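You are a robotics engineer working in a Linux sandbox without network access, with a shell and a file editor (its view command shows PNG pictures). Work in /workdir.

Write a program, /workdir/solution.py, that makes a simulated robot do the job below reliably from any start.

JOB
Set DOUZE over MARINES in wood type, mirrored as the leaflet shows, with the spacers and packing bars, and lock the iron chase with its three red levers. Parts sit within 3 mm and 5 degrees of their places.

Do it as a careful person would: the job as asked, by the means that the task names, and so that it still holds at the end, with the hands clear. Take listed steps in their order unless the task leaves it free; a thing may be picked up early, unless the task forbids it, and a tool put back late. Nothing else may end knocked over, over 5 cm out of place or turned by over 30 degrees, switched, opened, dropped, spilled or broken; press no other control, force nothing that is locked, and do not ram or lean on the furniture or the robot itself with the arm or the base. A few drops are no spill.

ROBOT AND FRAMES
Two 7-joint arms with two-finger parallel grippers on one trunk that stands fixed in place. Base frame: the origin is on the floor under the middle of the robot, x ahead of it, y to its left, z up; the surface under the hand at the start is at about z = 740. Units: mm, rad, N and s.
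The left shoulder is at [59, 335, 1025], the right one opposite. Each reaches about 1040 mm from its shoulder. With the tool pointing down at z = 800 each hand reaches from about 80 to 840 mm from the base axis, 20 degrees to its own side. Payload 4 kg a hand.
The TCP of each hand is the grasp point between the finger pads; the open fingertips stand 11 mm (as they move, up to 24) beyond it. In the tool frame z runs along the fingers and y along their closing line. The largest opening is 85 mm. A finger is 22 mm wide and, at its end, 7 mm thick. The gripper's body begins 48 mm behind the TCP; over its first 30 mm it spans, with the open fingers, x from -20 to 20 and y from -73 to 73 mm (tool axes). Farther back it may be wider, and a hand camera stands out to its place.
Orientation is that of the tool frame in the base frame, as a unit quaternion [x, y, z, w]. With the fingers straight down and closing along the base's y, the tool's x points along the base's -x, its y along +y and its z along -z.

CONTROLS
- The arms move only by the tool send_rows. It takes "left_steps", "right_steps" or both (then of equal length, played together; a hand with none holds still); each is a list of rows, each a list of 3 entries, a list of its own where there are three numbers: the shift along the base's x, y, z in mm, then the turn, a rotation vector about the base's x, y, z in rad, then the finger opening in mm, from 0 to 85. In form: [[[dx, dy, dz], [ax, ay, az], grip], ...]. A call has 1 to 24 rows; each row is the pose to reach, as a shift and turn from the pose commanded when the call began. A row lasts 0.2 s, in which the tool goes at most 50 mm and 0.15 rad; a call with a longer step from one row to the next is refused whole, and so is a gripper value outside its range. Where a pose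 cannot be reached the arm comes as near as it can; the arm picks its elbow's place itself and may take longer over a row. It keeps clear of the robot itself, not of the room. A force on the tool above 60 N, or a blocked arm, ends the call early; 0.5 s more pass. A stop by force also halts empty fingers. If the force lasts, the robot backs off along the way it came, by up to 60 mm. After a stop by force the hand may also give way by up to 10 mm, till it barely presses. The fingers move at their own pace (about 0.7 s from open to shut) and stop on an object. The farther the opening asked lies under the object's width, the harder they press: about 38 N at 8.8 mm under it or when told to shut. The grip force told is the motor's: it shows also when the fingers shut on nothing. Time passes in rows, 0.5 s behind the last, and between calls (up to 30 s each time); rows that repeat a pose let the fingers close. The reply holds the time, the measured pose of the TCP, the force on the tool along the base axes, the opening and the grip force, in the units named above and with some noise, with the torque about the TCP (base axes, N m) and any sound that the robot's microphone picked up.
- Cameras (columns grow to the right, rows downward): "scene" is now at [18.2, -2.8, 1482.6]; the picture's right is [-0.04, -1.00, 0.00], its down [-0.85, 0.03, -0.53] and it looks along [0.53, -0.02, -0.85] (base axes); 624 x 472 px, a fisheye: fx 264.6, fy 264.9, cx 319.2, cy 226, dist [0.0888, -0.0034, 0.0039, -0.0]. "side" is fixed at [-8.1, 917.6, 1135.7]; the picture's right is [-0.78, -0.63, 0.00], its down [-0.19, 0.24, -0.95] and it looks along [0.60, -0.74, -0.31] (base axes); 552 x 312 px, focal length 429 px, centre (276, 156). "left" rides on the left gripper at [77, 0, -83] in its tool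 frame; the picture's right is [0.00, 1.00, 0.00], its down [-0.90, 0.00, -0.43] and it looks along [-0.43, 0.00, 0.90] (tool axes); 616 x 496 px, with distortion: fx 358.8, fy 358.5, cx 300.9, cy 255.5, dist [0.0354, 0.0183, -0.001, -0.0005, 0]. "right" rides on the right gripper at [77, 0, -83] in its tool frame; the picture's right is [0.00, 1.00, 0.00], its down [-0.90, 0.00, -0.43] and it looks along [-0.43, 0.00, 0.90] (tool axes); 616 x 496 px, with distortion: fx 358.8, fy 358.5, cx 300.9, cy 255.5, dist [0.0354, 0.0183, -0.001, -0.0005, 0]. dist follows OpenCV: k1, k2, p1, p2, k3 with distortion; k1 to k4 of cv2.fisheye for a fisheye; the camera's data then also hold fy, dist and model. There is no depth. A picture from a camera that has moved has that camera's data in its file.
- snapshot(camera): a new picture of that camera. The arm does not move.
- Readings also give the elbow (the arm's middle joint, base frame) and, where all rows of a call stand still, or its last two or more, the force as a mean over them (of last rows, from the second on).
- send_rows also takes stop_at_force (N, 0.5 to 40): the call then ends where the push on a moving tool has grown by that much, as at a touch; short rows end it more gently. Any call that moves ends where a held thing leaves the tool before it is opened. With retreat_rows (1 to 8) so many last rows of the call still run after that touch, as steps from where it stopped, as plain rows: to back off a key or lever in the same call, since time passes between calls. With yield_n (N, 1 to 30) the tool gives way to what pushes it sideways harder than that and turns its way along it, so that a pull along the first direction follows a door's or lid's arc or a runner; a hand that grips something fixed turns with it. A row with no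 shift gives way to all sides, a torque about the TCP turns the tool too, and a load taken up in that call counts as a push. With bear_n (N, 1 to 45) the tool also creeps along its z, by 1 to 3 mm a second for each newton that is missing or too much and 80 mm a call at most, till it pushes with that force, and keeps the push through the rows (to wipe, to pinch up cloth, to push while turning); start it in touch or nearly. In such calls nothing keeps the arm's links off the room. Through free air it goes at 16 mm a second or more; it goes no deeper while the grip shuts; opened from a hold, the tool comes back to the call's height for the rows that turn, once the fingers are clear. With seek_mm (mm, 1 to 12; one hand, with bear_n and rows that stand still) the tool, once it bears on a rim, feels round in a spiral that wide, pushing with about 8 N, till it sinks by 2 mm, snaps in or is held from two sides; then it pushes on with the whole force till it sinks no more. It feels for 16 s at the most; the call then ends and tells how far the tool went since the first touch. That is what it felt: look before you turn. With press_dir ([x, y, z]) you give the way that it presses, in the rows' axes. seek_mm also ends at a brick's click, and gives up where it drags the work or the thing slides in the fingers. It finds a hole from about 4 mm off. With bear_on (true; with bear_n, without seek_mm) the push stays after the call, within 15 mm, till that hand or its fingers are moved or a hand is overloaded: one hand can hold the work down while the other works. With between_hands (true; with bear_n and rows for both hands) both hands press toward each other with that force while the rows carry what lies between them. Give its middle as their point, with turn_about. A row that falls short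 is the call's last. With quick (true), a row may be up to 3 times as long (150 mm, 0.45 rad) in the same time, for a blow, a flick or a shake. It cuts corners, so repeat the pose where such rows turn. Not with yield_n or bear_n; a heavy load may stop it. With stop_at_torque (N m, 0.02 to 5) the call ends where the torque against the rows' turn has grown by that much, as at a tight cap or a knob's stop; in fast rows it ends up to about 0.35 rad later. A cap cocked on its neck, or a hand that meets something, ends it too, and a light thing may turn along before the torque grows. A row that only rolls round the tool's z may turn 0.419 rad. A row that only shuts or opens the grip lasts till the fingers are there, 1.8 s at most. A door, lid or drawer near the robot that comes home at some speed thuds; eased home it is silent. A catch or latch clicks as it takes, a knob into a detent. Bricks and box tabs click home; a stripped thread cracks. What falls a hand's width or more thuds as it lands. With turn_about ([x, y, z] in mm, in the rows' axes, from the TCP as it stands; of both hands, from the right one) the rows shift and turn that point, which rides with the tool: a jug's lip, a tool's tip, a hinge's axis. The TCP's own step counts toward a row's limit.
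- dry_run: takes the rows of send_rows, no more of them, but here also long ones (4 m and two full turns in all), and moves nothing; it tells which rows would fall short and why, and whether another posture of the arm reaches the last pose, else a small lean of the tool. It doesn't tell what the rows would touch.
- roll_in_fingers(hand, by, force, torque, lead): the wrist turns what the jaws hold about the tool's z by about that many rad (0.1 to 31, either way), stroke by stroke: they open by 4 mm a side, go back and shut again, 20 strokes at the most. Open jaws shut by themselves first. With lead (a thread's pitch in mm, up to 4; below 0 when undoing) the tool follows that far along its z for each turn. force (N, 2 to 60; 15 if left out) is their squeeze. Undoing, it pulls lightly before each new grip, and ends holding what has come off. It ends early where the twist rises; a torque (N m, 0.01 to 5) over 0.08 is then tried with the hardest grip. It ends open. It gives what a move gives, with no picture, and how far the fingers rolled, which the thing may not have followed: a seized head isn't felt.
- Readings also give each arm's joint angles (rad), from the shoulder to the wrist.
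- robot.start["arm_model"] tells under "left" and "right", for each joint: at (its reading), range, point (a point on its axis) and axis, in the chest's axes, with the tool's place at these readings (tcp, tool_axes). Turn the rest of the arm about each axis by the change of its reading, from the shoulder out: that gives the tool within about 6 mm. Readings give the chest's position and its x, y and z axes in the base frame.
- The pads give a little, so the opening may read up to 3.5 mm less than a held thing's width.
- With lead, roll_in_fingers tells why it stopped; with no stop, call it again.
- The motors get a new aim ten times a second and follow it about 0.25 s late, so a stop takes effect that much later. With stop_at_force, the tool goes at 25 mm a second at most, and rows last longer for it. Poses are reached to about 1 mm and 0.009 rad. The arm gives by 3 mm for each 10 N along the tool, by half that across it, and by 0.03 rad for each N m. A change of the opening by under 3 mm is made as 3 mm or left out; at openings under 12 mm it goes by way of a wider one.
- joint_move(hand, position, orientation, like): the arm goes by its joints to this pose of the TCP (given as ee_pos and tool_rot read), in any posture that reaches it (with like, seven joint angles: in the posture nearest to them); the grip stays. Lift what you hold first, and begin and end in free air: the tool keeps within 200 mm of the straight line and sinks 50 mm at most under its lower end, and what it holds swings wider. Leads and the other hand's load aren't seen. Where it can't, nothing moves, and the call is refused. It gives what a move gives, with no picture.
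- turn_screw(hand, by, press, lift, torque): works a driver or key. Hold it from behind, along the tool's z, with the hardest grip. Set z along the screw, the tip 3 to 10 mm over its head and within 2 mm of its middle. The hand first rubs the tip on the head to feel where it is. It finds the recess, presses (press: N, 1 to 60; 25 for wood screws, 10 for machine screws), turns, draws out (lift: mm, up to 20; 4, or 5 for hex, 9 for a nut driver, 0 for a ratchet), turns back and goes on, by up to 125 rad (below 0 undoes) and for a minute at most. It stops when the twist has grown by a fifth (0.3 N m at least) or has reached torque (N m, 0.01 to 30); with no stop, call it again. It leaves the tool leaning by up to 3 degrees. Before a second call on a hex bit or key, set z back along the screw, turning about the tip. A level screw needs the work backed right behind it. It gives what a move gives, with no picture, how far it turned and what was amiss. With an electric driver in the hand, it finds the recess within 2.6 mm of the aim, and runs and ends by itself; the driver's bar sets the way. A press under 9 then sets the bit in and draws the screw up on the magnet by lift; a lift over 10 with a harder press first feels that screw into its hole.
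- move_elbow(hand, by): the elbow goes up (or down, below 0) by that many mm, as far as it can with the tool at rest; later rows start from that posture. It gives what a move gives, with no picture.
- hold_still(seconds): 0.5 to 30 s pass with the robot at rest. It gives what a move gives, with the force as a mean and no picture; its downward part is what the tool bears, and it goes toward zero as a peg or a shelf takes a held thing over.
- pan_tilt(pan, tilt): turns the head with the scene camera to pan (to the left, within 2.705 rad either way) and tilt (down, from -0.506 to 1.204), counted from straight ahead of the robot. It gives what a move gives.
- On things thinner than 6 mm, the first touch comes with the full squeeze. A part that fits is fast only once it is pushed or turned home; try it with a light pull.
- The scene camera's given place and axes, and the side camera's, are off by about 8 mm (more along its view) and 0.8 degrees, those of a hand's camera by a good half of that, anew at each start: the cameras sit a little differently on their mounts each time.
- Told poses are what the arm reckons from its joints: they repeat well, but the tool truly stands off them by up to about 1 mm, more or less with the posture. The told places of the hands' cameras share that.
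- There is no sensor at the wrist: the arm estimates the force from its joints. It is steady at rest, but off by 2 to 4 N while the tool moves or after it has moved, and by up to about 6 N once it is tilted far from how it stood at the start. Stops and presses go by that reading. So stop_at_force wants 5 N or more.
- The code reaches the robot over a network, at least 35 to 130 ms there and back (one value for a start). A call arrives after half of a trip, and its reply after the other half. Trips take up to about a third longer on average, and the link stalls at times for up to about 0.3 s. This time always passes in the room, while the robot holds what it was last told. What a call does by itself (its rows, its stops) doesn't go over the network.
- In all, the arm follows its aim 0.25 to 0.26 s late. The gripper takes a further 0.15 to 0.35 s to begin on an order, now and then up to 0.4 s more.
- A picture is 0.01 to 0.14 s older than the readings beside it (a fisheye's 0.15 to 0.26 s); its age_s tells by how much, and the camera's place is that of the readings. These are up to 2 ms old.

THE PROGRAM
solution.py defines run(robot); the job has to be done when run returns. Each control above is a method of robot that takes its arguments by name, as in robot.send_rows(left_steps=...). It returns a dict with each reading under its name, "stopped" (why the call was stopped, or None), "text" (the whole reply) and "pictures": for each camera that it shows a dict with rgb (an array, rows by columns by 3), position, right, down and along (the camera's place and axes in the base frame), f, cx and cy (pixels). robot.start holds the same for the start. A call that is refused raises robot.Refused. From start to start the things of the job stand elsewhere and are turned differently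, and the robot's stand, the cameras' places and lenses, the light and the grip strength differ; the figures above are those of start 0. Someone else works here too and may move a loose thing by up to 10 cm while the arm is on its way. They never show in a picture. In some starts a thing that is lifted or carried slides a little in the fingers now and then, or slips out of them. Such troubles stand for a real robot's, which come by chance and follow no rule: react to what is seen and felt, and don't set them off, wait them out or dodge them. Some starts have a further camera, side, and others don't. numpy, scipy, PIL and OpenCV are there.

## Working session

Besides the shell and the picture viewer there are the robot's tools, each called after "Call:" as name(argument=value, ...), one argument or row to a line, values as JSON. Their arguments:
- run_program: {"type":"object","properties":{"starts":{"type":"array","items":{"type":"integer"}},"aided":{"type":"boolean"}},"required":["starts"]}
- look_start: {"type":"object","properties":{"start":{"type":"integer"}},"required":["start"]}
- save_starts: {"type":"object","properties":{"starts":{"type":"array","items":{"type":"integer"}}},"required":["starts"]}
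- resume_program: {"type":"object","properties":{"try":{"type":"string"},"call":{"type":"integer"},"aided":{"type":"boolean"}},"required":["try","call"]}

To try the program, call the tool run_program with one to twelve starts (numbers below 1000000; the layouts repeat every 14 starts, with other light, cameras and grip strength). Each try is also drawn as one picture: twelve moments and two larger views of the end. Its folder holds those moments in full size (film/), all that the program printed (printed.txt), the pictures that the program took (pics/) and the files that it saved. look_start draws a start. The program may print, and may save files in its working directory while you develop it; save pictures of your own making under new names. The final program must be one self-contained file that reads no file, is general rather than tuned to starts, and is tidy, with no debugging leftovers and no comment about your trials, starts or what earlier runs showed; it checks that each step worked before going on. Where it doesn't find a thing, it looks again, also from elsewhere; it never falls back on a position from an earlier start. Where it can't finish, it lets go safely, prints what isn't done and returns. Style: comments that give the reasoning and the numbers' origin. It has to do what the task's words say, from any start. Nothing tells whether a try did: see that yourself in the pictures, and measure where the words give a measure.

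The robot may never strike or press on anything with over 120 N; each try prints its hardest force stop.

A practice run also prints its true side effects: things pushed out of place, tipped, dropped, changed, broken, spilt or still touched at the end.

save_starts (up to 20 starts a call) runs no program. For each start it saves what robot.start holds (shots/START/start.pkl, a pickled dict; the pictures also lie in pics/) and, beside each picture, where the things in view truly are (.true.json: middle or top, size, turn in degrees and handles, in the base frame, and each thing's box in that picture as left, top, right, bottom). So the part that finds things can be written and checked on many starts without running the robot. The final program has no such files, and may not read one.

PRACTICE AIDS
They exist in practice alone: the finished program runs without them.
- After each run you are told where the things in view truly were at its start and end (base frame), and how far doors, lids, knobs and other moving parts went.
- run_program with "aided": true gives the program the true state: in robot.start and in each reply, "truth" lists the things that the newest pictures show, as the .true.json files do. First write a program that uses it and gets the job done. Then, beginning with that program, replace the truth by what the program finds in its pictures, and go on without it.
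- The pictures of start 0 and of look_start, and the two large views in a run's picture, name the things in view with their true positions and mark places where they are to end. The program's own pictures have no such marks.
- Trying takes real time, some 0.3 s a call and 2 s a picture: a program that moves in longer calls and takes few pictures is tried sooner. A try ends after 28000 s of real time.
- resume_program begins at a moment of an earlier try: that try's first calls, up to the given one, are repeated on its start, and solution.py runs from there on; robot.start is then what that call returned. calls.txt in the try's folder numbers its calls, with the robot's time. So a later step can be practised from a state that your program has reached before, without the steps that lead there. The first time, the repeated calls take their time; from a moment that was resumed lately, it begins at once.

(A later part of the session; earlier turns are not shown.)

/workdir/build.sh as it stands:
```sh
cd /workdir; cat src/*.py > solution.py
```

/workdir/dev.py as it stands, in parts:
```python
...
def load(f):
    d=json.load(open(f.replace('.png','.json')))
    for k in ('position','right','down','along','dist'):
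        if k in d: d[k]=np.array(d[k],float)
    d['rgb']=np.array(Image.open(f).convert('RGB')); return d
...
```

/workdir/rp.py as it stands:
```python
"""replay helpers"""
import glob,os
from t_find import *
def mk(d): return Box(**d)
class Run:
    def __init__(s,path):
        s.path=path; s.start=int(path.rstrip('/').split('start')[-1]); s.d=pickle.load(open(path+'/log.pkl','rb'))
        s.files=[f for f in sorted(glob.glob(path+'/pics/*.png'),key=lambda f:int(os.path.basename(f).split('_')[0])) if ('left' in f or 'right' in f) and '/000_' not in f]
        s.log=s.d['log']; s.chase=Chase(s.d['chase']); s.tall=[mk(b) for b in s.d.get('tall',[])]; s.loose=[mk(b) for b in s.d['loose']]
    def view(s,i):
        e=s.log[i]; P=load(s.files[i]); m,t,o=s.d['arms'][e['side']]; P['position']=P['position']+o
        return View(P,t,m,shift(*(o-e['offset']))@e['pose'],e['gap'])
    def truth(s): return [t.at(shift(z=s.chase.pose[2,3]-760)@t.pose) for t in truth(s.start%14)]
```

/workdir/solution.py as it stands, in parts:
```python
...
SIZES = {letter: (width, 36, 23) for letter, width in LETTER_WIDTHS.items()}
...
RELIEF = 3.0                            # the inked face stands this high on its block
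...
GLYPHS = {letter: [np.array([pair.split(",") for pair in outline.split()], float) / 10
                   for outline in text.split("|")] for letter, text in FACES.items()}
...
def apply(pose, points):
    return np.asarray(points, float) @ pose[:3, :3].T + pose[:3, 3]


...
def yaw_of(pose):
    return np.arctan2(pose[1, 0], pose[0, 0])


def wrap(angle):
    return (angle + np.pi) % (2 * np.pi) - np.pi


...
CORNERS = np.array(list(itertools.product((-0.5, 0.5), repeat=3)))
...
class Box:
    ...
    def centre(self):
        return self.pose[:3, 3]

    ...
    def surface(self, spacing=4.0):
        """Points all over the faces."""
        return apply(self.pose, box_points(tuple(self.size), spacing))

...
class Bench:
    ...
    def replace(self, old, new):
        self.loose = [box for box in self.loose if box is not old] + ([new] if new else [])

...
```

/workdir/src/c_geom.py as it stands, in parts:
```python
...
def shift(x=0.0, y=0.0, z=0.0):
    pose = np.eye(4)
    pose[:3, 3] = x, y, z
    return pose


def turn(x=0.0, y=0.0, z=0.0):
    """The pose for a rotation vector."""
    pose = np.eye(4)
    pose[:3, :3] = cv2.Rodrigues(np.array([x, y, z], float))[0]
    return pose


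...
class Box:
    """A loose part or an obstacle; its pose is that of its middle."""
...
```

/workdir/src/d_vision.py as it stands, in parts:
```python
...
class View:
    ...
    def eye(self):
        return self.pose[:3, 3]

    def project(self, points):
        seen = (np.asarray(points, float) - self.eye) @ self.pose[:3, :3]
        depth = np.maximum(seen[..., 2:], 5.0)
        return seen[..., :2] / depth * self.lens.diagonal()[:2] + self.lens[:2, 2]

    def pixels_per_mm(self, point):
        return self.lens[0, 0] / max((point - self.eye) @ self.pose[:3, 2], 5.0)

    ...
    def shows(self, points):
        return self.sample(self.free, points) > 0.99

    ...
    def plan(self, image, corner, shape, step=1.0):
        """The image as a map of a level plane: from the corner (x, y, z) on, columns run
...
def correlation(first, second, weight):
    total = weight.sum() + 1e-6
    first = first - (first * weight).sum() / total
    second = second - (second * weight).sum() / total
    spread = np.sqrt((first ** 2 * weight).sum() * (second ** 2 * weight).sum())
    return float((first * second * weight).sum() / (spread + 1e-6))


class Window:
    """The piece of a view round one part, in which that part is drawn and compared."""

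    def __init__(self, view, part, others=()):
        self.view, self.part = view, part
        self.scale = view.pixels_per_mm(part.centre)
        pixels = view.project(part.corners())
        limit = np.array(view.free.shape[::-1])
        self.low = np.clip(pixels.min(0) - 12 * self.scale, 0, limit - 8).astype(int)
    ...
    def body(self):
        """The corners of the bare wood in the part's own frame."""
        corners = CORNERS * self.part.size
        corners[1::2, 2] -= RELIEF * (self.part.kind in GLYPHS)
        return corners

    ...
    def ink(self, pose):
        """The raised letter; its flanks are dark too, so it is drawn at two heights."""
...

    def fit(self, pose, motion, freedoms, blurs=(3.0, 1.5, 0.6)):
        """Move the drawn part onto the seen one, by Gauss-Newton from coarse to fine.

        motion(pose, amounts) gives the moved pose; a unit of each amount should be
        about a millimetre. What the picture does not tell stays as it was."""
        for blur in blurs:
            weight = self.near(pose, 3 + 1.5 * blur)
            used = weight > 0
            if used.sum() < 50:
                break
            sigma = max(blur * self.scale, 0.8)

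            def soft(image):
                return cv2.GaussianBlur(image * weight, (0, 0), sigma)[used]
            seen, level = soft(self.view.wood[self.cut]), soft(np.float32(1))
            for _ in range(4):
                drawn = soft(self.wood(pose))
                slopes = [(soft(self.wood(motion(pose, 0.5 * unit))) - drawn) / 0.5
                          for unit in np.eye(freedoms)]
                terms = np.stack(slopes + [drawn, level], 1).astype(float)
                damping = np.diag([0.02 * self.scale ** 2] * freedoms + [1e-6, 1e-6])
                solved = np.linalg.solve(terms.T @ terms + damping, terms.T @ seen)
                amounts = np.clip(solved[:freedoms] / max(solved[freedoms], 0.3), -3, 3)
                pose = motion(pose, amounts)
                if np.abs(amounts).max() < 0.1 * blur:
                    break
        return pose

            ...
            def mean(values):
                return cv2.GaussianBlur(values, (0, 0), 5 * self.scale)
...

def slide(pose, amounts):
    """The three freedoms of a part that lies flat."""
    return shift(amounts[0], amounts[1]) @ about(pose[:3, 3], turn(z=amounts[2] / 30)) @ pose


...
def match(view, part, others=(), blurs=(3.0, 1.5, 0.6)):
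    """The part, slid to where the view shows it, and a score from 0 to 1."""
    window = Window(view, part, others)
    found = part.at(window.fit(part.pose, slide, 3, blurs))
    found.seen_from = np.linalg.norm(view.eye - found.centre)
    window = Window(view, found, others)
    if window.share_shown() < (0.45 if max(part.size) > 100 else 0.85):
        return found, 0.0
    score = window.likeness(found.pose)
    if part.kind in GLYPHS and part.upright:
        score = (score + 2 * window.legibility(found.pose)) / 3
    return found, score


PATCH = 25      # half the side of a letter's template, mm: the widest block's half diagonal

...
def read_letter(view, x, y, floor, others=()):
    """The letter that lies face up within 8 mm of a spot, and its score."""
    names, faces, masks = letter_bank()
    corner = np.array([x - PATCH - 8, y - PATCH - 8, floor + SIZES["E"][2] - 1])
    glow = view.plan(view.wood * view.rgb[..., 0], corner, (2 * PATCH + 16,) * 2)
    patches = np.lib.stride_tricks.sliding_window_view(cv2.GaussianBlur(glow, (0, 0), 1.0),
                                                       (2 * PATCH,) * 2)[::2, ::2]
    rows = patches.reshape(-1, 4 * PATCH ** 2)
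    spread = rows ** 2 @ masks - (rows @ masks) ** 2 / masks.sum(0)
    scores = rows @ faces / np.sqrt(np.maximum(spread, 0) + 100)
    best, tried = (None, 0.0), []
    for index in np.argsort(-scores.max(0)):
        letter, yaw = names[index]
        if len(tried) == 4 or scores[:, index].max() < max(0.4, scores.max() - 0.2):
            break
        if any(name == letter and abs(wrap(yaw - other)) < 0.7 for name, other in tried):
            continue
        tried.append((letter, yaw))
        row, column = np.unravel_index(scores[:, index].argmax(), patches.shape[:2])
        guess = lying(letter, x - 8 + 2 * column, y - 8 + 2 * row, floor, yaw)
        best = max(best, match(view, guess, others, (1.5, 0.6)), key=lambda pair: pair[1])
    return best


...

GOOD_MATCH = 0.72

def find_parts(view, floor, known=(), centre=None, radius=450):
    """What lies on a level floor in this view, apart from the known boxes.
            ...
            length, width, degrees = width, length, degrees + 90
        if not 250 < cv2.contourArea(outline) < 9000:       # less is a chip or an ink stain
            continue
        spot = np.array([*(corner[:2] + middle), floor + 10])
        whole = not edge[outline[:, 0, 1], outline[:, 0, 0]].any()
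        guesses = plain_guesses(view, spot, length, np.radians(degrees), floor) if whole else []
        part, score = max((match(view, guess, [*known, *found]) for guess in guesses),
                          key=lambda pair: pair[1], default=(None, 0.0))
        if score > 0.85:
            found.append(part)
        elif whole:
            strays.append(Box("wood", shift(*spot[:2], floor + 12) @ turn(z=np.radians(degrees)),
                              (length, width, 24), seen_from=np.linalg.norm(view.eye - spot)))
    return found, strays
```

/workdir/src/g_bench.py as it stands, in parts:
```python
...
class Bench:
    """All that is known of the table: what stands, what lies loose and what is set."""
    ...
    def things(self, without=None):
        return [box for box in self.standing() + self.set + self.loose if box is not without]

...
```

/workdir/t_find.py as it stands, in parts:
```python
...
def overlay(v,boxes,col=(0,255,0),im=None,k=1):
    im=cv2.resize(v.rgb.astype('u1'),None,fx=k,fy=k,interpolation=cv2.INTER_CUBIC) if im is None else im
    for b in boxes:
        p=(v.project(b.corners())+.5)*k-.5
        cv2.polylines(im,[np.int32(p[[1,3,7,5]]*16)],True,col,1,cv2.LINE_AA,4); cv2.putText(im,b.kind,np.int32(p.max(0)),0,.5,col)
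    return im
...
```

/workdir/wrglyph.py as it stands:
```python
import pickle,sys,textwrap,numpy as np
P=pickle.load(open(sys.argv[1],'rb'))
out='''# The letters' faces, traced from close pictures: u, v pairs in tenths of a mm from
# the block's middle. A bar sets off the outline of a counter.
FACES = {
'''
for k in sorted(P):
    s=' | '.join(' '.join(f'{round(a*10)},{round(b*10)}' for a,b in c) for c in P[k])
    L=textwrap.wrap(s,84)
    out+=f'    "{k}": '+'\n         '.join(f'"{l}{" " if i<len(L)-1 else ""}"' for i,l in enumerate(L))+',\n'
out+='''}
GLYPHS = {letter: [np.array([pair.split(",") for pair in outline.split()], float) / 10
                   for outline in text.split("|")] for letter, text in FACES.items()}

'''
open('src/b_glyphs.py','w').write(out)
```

View /workdir/v/a.png

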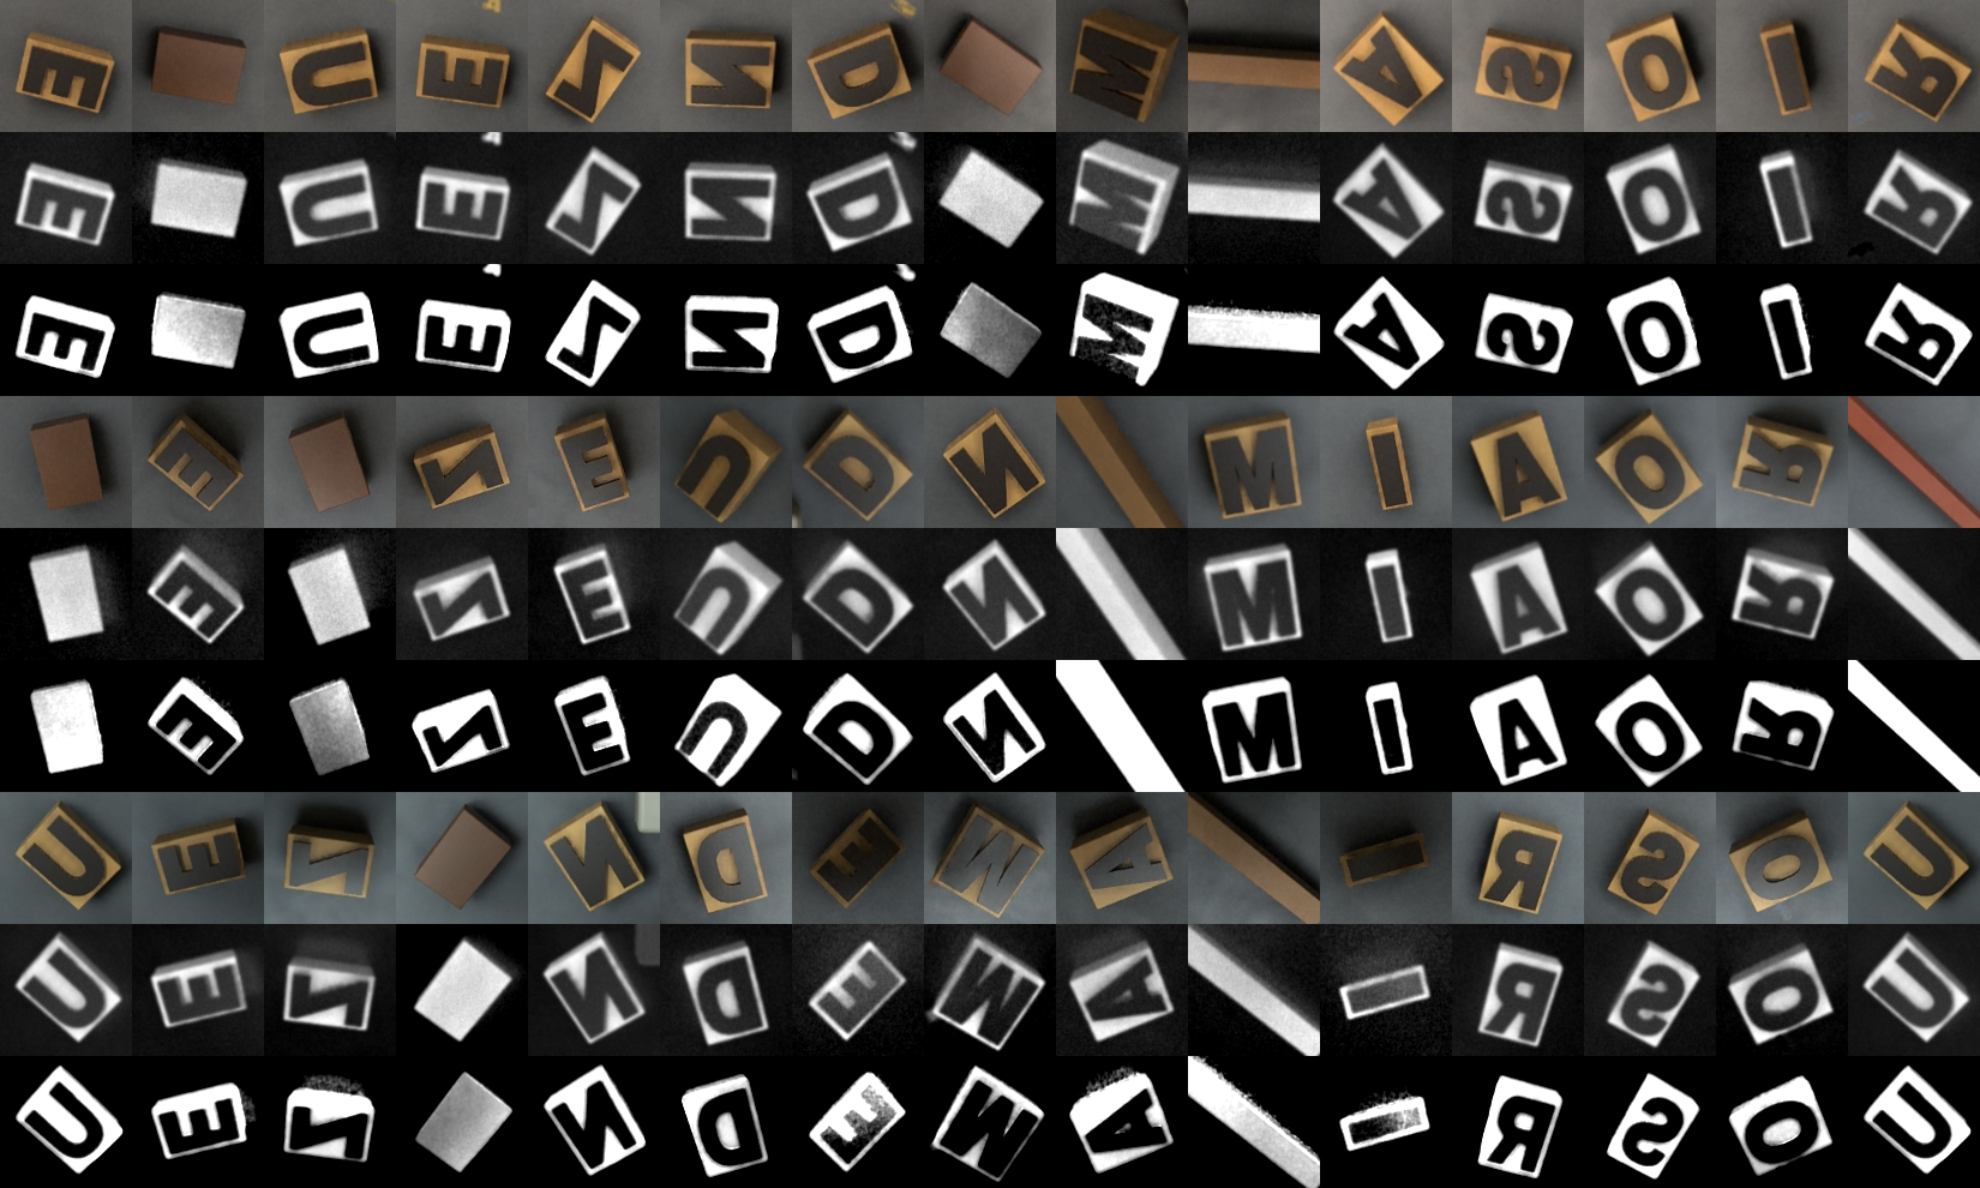

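```bash
cd /workdir && export OMP_NUM_THREADS=1 && python3 - <<'E'
p='src/d_vision.py'; s=open(p).read()
a=s.index("class Window:"); b=s.index("def slide(pose")
s=s[:a]+'''COLOUR_BLUR = 1.15      # px: colour is this much softer than a drawn edge
# A box's six faces as corner numbers; the last is the one that carries a letter.
BOX_FACES = ([0, 1, 3, 2], [4, 5, 7, 6], [0, 1, 5, 4], [2, 3, 7, 6], [0, 2, 6, 4], [1, 3, 7, 5])


class Window:
    """The piece of a view round one part, in which that part is drawn and compared."""

    def __init__(self, view, part, others=()):
        self.view, self.part = view, part
        self.scale = view.pixels_per_mm(part.centre)
        pixels = view.project(part.corners())
        limit = np.array(view.free.shape[::-1])
        self.low = np.clip(pixels.min(0) - 12 * self.scale, 0, limit - 8).astype(int)
        self.high = np.clip(pixels.max(0) + 12 * self.scale, self.low + 8, limit).astype(int)
        self.cut = np.s_[self.low[1]:self.high[1], self.low[0]:self.high[0]]
        self.fine = 4 if np.prod(self.high - self.low) < 40000 else 2
        self.seen = view.glow[self.cut]
        self.body = CORNERS * part.size
        self.body[1::2, 2] -= RELIEF * (part.kind in GLYPHS)

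        # Where a neighbour shows, this part's edge does not. Only a taller
        # neighbour, though, can cover this part's top.
        top = part.centre[2] + part.height / 2
        taller = [box for box in others if box.centre[2] + box.height / 2 > top + 2]
        own_top = self.draw(part.pose, [*(self.normals(part.pose)[:, 2] > 0.7), 1]) > 0.5
        hidden = (view.outline(others, grow=2)[self.cut] > 0) & ~own_top
        hidden |= view.outline(taller, grow=2)[self.cut] > 0
        self.usable = (view.free[self.cut] * ~hidden).astype(np.float32)

    @staticmethod
    def normals(pose):
        return np.array([side * axis for axis in pose[:3, :3].T for side in (-1, 1)])

    def draw(self, pose, shades):
        """The part, with a shade for each face and one for the ink. It is drawn finer
        than the picture, to get the share of each pixel."""
        shape = self.high - self.low
        canvas = np.zeros(shape[::-1] * self.fine, np.float32)

        def fill(outlines, shade):
            pixels = [(self.view.project(points) - self.low + 0.5) * self.fine - 0.5
                      for points in outlines]
            cv2.fillPoly(canvas, [np.int32(np.round(16 * p)) for p in pixels], float(shade), shift=4)
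        corners = apply(pose, self.body)
        facing = [(self.view.eye - corners[face[0]]) @ normal > 0
                  for face, normal in zip(BOX_FACES, self.normals(pose))]
        for face, shade in itertools.compress(zip(BOX_FACES, shades), facing):
            fill([corners[face]], shade)
        if self.part.kind in GLYPHS and facing[-1]:
            # The raised letter's flanks are inked too.
            for z in self.part.size[2] / 2 - np.linspace(0, RELIEF, 3):
                fill([apply(pose, np.c_[outline, np.full(len(outline), z)])
                      for outline in GLYPHS[self.part.kind]], shades[-1])
        return cv2.resize(canvas, shape, interpolation=cv2.INTER_AREA)

    def drawn(self, pose, shades):
        return cv2.GaussianBlur(self.draw(pose, shades), (0, 0), COLOUR_BLUR)

    def near(self, pose, margin):
        """Weights: the usable pixels on the part and within a margin (mm) of it."""
        outside = np.uint8(self.draw(pose, np.ones(7)) < 0.5)
        away = cv2.distanceTransform(outside, cv2.DIST_L2, 3)
        return self.usable * (away < margin * self.scale + 1)

    def usual_shades(self, pose):
        """Against a face that looks up, the sides glow about 0.65 and the ink 0.15."""
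        return np.r_[0.65 + 0.35 * np.maximum(self.normals(pose)[:, 2], 0), 0.15]

    def shades(self, pose):
        """The shades as this picture has them, within what light and shadow can do."""
        used, usual = self.near(pose, 4) > 0, self.usual_shades(pose)
        layers = np.stack([self.drawn(pose, unit)[used] for unit in np.eye(7)], 1)
        terms = np.c_[layers @ usual, layers, np.ones(len(layers))].astype(float)
        damping = np.diag([1e-6] + [4 * self.scale ** 2] * 7 + [1e-6])
        solved = np.linalg.solve(terms.T @ terms + damping, terms.T @ self.seen[used])
        return usual + np.clip(solved[1:8] / max(solved[0], 3), -0.3, [0.4] * 6 + [0.2])

    def fit(self, pose, motion, freedoms, blurs):
        """Move the drawn part onto the seen one, by Gauss-Newton from coarse to fine.

        motion(pose, amounts) gives the moved pose; a unit of each amount should be
        about a millimetre. What the picture does not tell stays as it was."""
        for blur in blurs:
            weight = self.near(pose, 3 + 1.5 * blur)
            used = weight > 0
            if used.sum() < 50:
                break
            shades = self.usual_shades(pose) if blur > 1 else self.shades(pose)

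            def soft(image):
                return cv2.GaussianBlur(image * weight, (0, 0), blur * self.scale)[used]
            seen, level = soft(self.seen), soft(np.float32(1))
            for _ in range(5):
                drawn = soft(self.drawn(pose, shades))
                slopes = [(soft(self.drawn(motion(pose, 0.4 * unit), shades)) - drawn) / 0.4
                          for unit in np.eye(freedoms)]
                terms = np.stack(slopes + [drawn, level], 1).astype(float)
                damping = np.diag([0.01 * self.scale ** 2] * freedoms + [1e-6, 1e-6])
                solved = np.linalg.solve(terms.T @ terms + damping, terms.T @ seen)
                amounts = np.clip(solved[:freedoms] / max(solved[freedoms], 3), -3, 3)
                pose = motion(pose, amounts)
                if np.abs(amounts).max() < 0.1 * blur:
                    break
        return pose

    def likeness(self, pose):
        """How well the picture agrees with the drawn part: 1 at best."""
        weight = self.near(pose, 4)
        if weight.sum() < 50:
            return 0.0
        return correlation(cv2.GaussianBlur(self.seen, (0, 0), 0.7),
                           cv2.GaussianBlur(self.drawn(pose, self.shades(pose)), (0, 0), 0.7), weight)

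    def share_shown(self):
        points = self.part.surface(6.0)
        return self.view.shows(points[points[:, 2] > self.part.centre[2]]).mean()


'''+s[b:]
a=s.index("    score = window.likeness(found.pose)"); b=s.index("PATCH = 25")
s=s[:a]+"    return found, window.likeness(found.pose)\n\n\n"+s[b:]
s=s.replace("blurs=(3.0, 1.5, 0.6)):","blurs=(3.0, 1.5, 0.4)):").replace("others, (1.5, 0.6))","others, (1.5, 0.4))")
s=s.replace("view.plan(view.wood * view.rgb[..., 0], corner","view.plan(view.glow, corner")
open(p,'w').write(s)
E
sh build.sh && cat > gl3.py <<'E'
"""collect (view, part) samples with known identity and sense"""
from rp import *
import solution as S
def samples(paths,maxd=300):
    out=[]
    for p in paths:
        r=Run(p); T=r.truth()+[b for b in r.loose if b.kind in ('C','P','long bar')]
        for i in range(len(r.log)):
            if r.log[i]['tint'] is None: continue
            v=r.view(i)
            for t in T:
                if np.linalg.norm(t.centre-v.eye)<maxd and v.shows(t.corners()).all():
                    o=[b for b in T if b is not t]+r.tall
                    f,sc=match(v,t,o); out.append((v,f,sc,t,o,r.start))
    return out
if __name__=='__main__':
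    t0=time.time(); Sm=samples(['runs/007_start1','runs/007_start9','runs/007_start13']); print(len(Sm),time.time()-t0)
    for k in SIZES:
        L=[x for x in Sm if x[1].kind==k]
        if L: print(k,len(L),np.sort([x[2] for x in L]).round(3))
    for s in (1,9,13):
        E=np.array([[*(f.centre-t.centre)[:2],np.degrees(wrap(yaw_of(f.pose)-yaw_of(t.pose)))] for v,f,sc,t,o,st in Sm if st==s and t.kind not in ('C','P','long bar')]); print(s,E.mean(0),E.std(0),abs(E-E.mean(0)).max(0))
E
python3 gl3.py
```

```text
184 9.590773582458496
A 11 [0.97 0.98 0.98 0.98 0.98 0.99 0.99 0.99 0.99 0.99 0.99]
C 15 [0.98 0.98 0.98 0.98 0.98 0.98 0.98 0.99 0.99 0.99 0.99 0.99 0.99 0.99 0.99]
D 10 [0.95 0.96 0.97 0.97 0.97 0.97 0.97 0.97 0.98 0.99]
E 16 [0.94 0.95 0.96 0.96 0.96 0.96 0.97 0.98 0.98 0.98 0.99 0.99 0.99 0.99 0.99 0.99]
I 8 [0.94 0.95 0.96 0.96 0.97 0.98 0.98 0.98]
M 6 [0.94 0.94 0.96 0.97 0.98 0.98]
N 10 [0.97 0.98 0.98 0.99 0.99 0.99 0.99 0.99 0.99 0.99]
O 8 [0.97 0.97 0.98 0.98 0.98 0.98 0.99 0.99]
P 13 [0.95 0.96 0.98 0.98 0.98 0.98 0.98 0.98 0.98 0.98 0.98 0.99 0.99]
R 13 [0.97 0.97 0.97 0.97 0.97 0.98 0.98 0.98 0.98 0.98 0.98 0.99 0.99]
S 13 [0.96 0.97 0.97 0.97 0.97 0.98 0.98 0.98 0.98 0.98 0.99 0.99 0.99]
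U 11 [0.98 0.98 0.98 0.98 0.99 0.99 0.99 0.99 0.99 0.99 0.99]
Z 12 [0.97 0.97 0.97 0.98 0.98 0.98 0.98 0.98 0.98 0.98 0.98 0.99]
spacer 22 [0.89 0.95 0.96 0.98 0.99 0.99 0.99 0.99 0.99 0.99 0.99 0.99 0.99 0.99 0.99 0.99 1.   1.   1.   1.   1.   1.  ]
strip 2 [0.99 0.99]
long bar 5 [0.99 0.99 0.99 0.99 0.99]
short bar 9 [0.98 0.99 0.99 0.99 0.99 0.99 0.99 1.   1.  ]
1 [ 0.57 -1.08  0.29] [0.6  0.86 0.64] [1.18 2.06 1.51]
9 [1.01 1.04 0.57] [0.69 0.75 0.49] [1.58 1.87 1.12]
13 [0.5  1.13 0.08] [0.91 0.76 0.59] [2.36 1.88 1.42]
```

```bash
cd /workdir && export OMP_NUM_THREADS=1 && cat > gl4.py <<'E'
from gl3 import *
Sm=samples(sys.argv[1:],260)
P={}
for k in GLYPHS:
    L=[x for x in Sm if x[1].kind==k]; L.sort(key=lambda x:np.linalg.norm(x[1].centre-x[0].eye)); L=L[:24]
    G0=[o.copy() for o in GLYPHS[k]]; n=[len(o) for o in G0]; x0=np.vstack(G0).ravel(); x=x0.copy()
    def setx(x): S.GLYPHS[k]=np.split(x.reshape(-1,2),np.cumsum(n)[:-1])
    parts=[f for v,f,*_ in L]; before=np.mean([y[2] for y in L])
    # smoothness of the displacement for round letters
    D=[]; i0=0
    for m in n:
        for j in range(m):
            for c in (0,1):
                r=np.zeros(len(x)); r[2*(i0+j)+c]=1; r[2*(i0+(j+1)%m)+c]=-1; D.append(r)
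        i0+=m
    D=np.array(D)*(1.0 if k in 'CDOPRSU' else 0)
    for it in range(6):
        H=np.zeros((len(x),)*2); g=np.zeros(len(x))
        for j,(v,f,sc,t,o,st) in enumerate(L):
            setx(x); parts[j],_=match(v,parts[j],o,(.4,)); w=Window(v,parts[j],o); w.fine=6; p=parts[j].pose
            sh=w.shades(p); used=w.near(p,1)>0; d=w.drawn(p,sh)[used]; A=np.c_[d,np.ones(len(d))]; c=np.linalg.lstsq(A,w.seen[used],rcond=None)[0]
            r=(w.seen[used]-A@c)/c[0]; J=[]
            for e in np.eye(len(x)):
                setx(x+.3*e); a=w.drawn(p,sh)[used]; setx(x-.3*e); J.append((a-w.drawn(p,sh)[used])/.6)
            J=np.array(J).T; wt=1/(r.var()*400+.5); H+=J.T@J*wt; g+=J.T@r*wt
        lam=.015*len(L)
        x=x+np.clip(np.linalg.solve(H+lam*(np.eye(len(x))*.5+D.T@D)+.1*len(L)*np.eye(len(x))*.3,g-lam*(.5*np.eye(len(x))+D.T@D)@(x-x0)),-.6,.6)
    setx(x); P[k]=S.GLYPHS[k]; print(k,len(L),round(before,4),np.mean([match(y[0],p,y[4],(.4,))[1] for y,p in zip(L,parts)]).round(4),flush=True)
pickle.dump(P,open('poly1.pkl','wb'))
im=np.full((800,2000,3),255,'u1')
for i,k in enumerate(P):
    c=np.array([140+285*(i%7),200+400*(i//7)]); cv2.fillPoly(im,[np.int32(o*8+c) for o in P[k]],(0,0,0))
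    if k in 'NZSOI': cv2.polylines(im,[np.int32(-o*8+c) for o in P[k]],True,(255,0,0),1)
Image.fromarray(im).save('v/a.png')
E
time python3 gl4.py runs/007_start1 runs/007_start9 runs/007_start13
```

```text
A 9 0.9841 0.9876
C 11 0.9839 0.9861
D 8 0.9672 0.9768
E 10 0.9687 0.9756
I 6 0.9652 0.9733
M 3 0.9541 0.9729
N 6 0.9827 0.987
O 5 0.9792 0.9818
P 9 0.9756 0.9805
R 8 0.9772 0.9805
S 9 0.9757 0.9792
U 7 0.9844 0.9897
Z 6 0.9769 0.9827
real	0m49.769s
user	0m48.125s
sys	0m0.807s
```

View /workdir/v/a.png

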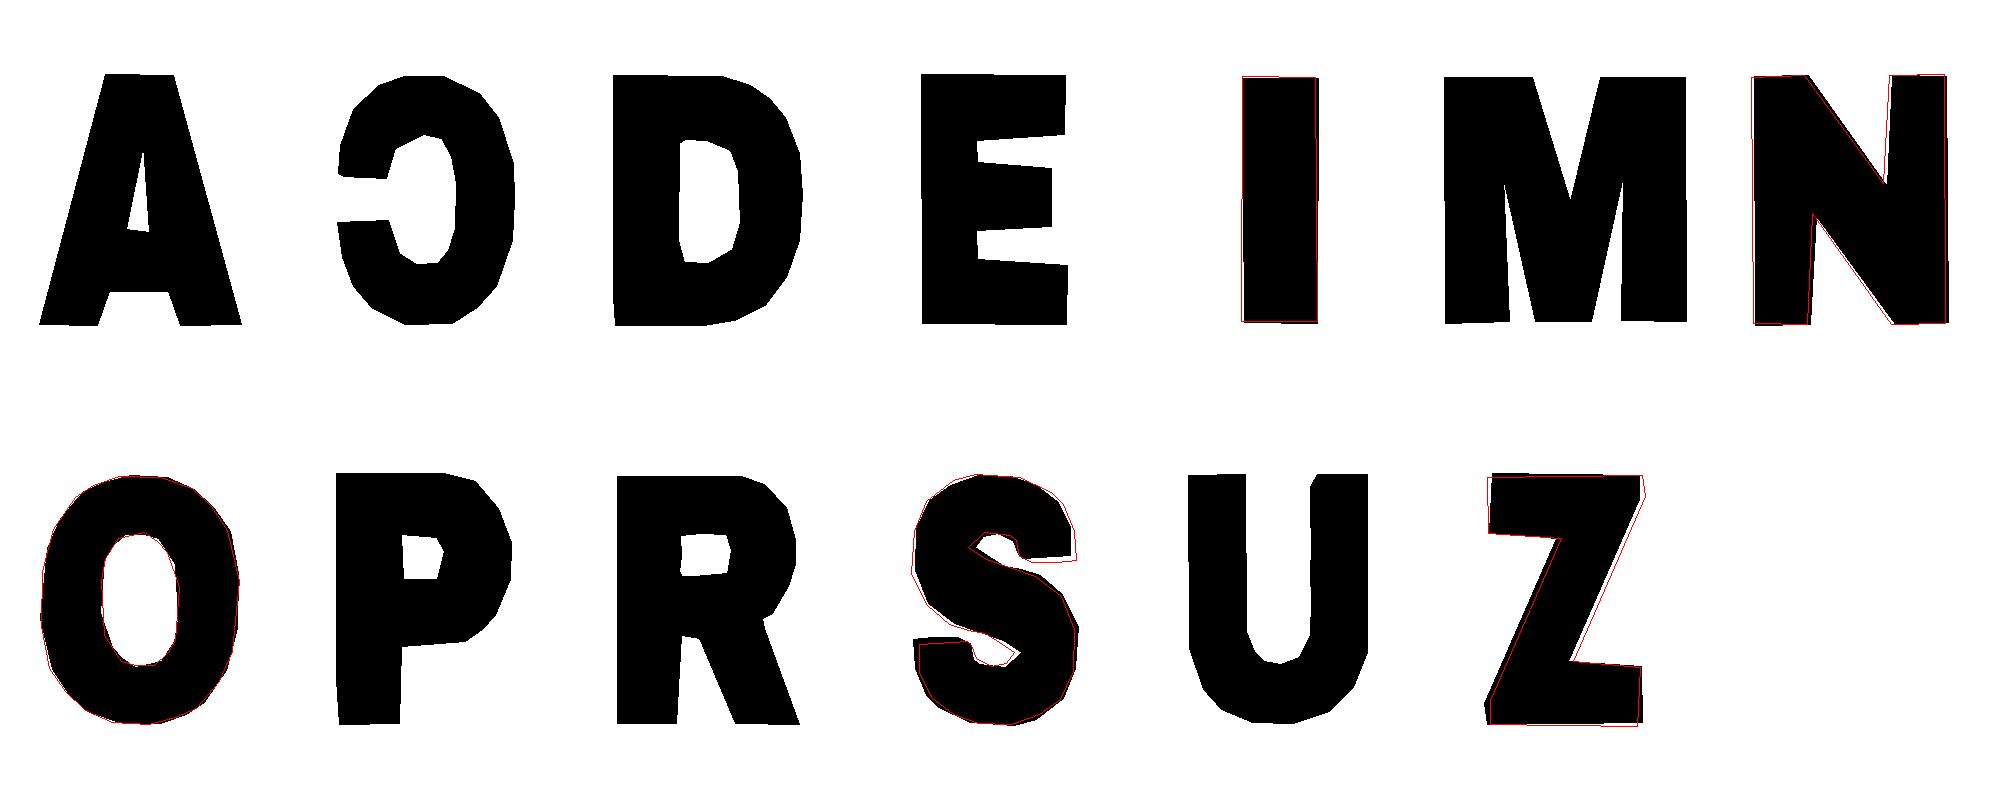

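```bash
cd /workdir && export OMP_NUM_THREADS=1 && python3 - <<'E'
import pickle,numpy as np,cv2
P=pickle.load(open('poly1.pkl','rb')); P['C']=[-o for o in P['C']]
P={k:[cv2.approxPolyDP(np.float32(o),.16,True)[:,0].astype(float) for o in v] for k,v in P.items()}
pickle.dump(P,open('poly1.pkl','wb'))
p='src/d_vision.py'; s=open(p).read()
s=s.replace("GOOD_MATCH = 0.72","GOOD_MATCH = 0.9")
s=s.replace("if len(tried) == 4 or scores[:, index].max() < max(0.4, scores.max() - 0.2):","if len(tried) == 5 or scores[:, index].max() < max(0.4, scores.max() - 0.2):")
a=s.index("        if score > 0.85:"); 
s=s[:a]+'''        if score > GOOD_MATCH:
            found.append(part)
        else:
            strays.append(Box("wood", shift(*spot[:2], floor + 12) @ turn(z=np.radians(degrees)),
                              (length, width, 24), seen_from=np.linalg.norm(view.eye - spot)
                              if whole else np.inf))
    return found, strays
'''
open(p,'w').write(s)
E
python3 wrglyph.py poly1.pkl; sh build.sh; cat > t_cls.py <<'E'
from rp import *
n=ok=0; sense={}; t0=time.time(); k=0
for p in sys.argv[1:]:
    r=Run(p); T=r.truth()+[b for b in r.loose if b.kind in ('C','P','long bar')]; B=Bench(r.chase,r.tall); msg=[]
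    for i in range(len(r.log)):
        if r.log[i]['tint'] is None: continue
        v=r.view(i); F,S=find_parts(v,B.table_z,B.things(),None,300); k+=1
        for t in T:
            d=np.linalg.norm(t.centre-v.eye)
            if v.shows(t.corners()).all() and d<330:
                n+=1; c=[f for f in F if np.linalg.norm(f.centre-t.centre)<16]
                if not c: msg.append(f'{i}:miss {t.kind}@{d:.0f}'); continue
                f=c[0]; e=np.degrees(wrap(yaw_of(f.pose)-yaw_of(t.pose)))
                if t.kind in 'NZSOI': sense.setdefault(t.kind,[]).append((int(d),int(abs(e)<90)))
                if t.kind in 'NZSOIC' or t.kind not in GLYPHS: e=(e+90)%180-90
                if f.kind!=t.kind or abs(e)>5: msg.append(f'{i}:{t.kind}->{f.kind} {e:.0f}@{d:.0f}')
                else: ok+=1
        msg+=[f'{i}:extra {f.kind}' for f in F if min(np.linalg.norm(f.centre-t.centre) for t in T)>16]
    print(p,msg)
print(ok,n,(time.time()-t0)/k)
for k,v in sense.items(): print(k,''.join(str(b) for a,b in sorted(v)))
E
python3 t_cls.py runs/007_start1 runs/007_start9 runs/007_start13
```

```text
runs/007_start1 ['24:miss spacer@227', '34:miss spacer@226']
runs/007_start9 ['18:miss I@309', '24:miss strip@257', '34:miss I@255', '41:miss strip@187']
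runs/007_start13 ['16:miss spacer@272', '25:miss spacer@210']
189 197 2.1591292749280515
Z 11111111011111
N 1111111111
S 1111111111111
O 101110100
I 0001101
```

```bash
cd /workdir && export OMP_NUM_THREADS=1 && cat > t_see.py <<'E'
from rp import *
ims=[]
for a in sys.argv[1:]:
    p,i=a.split(':'); r=Run('runs/'+p); v=r.view(int(i)); B=Bench(r.chase,r.tall); F,S=find_parts(v,B.table_z,B.things(),None,300)
    im=overlay(v,S,(255,0,255),overlay(v,F)); im[v.free==0]//=2; ims.append(np.vstack([im,np.dstack([v.wood*255]*3).astype('u1')]))
im=np.hstack(ims); k=min(1,2000/im.shape[1]); Image.fromarray(cv2.resize(im,None,fx=k,fy=k,interpolation=cv2.INTER_AREA)).save('v/a.png')
E
python3 t_see.py 007_start1:24 007_start9:18 007_start9:24 007_start13:16
```

```text
(no output)
```

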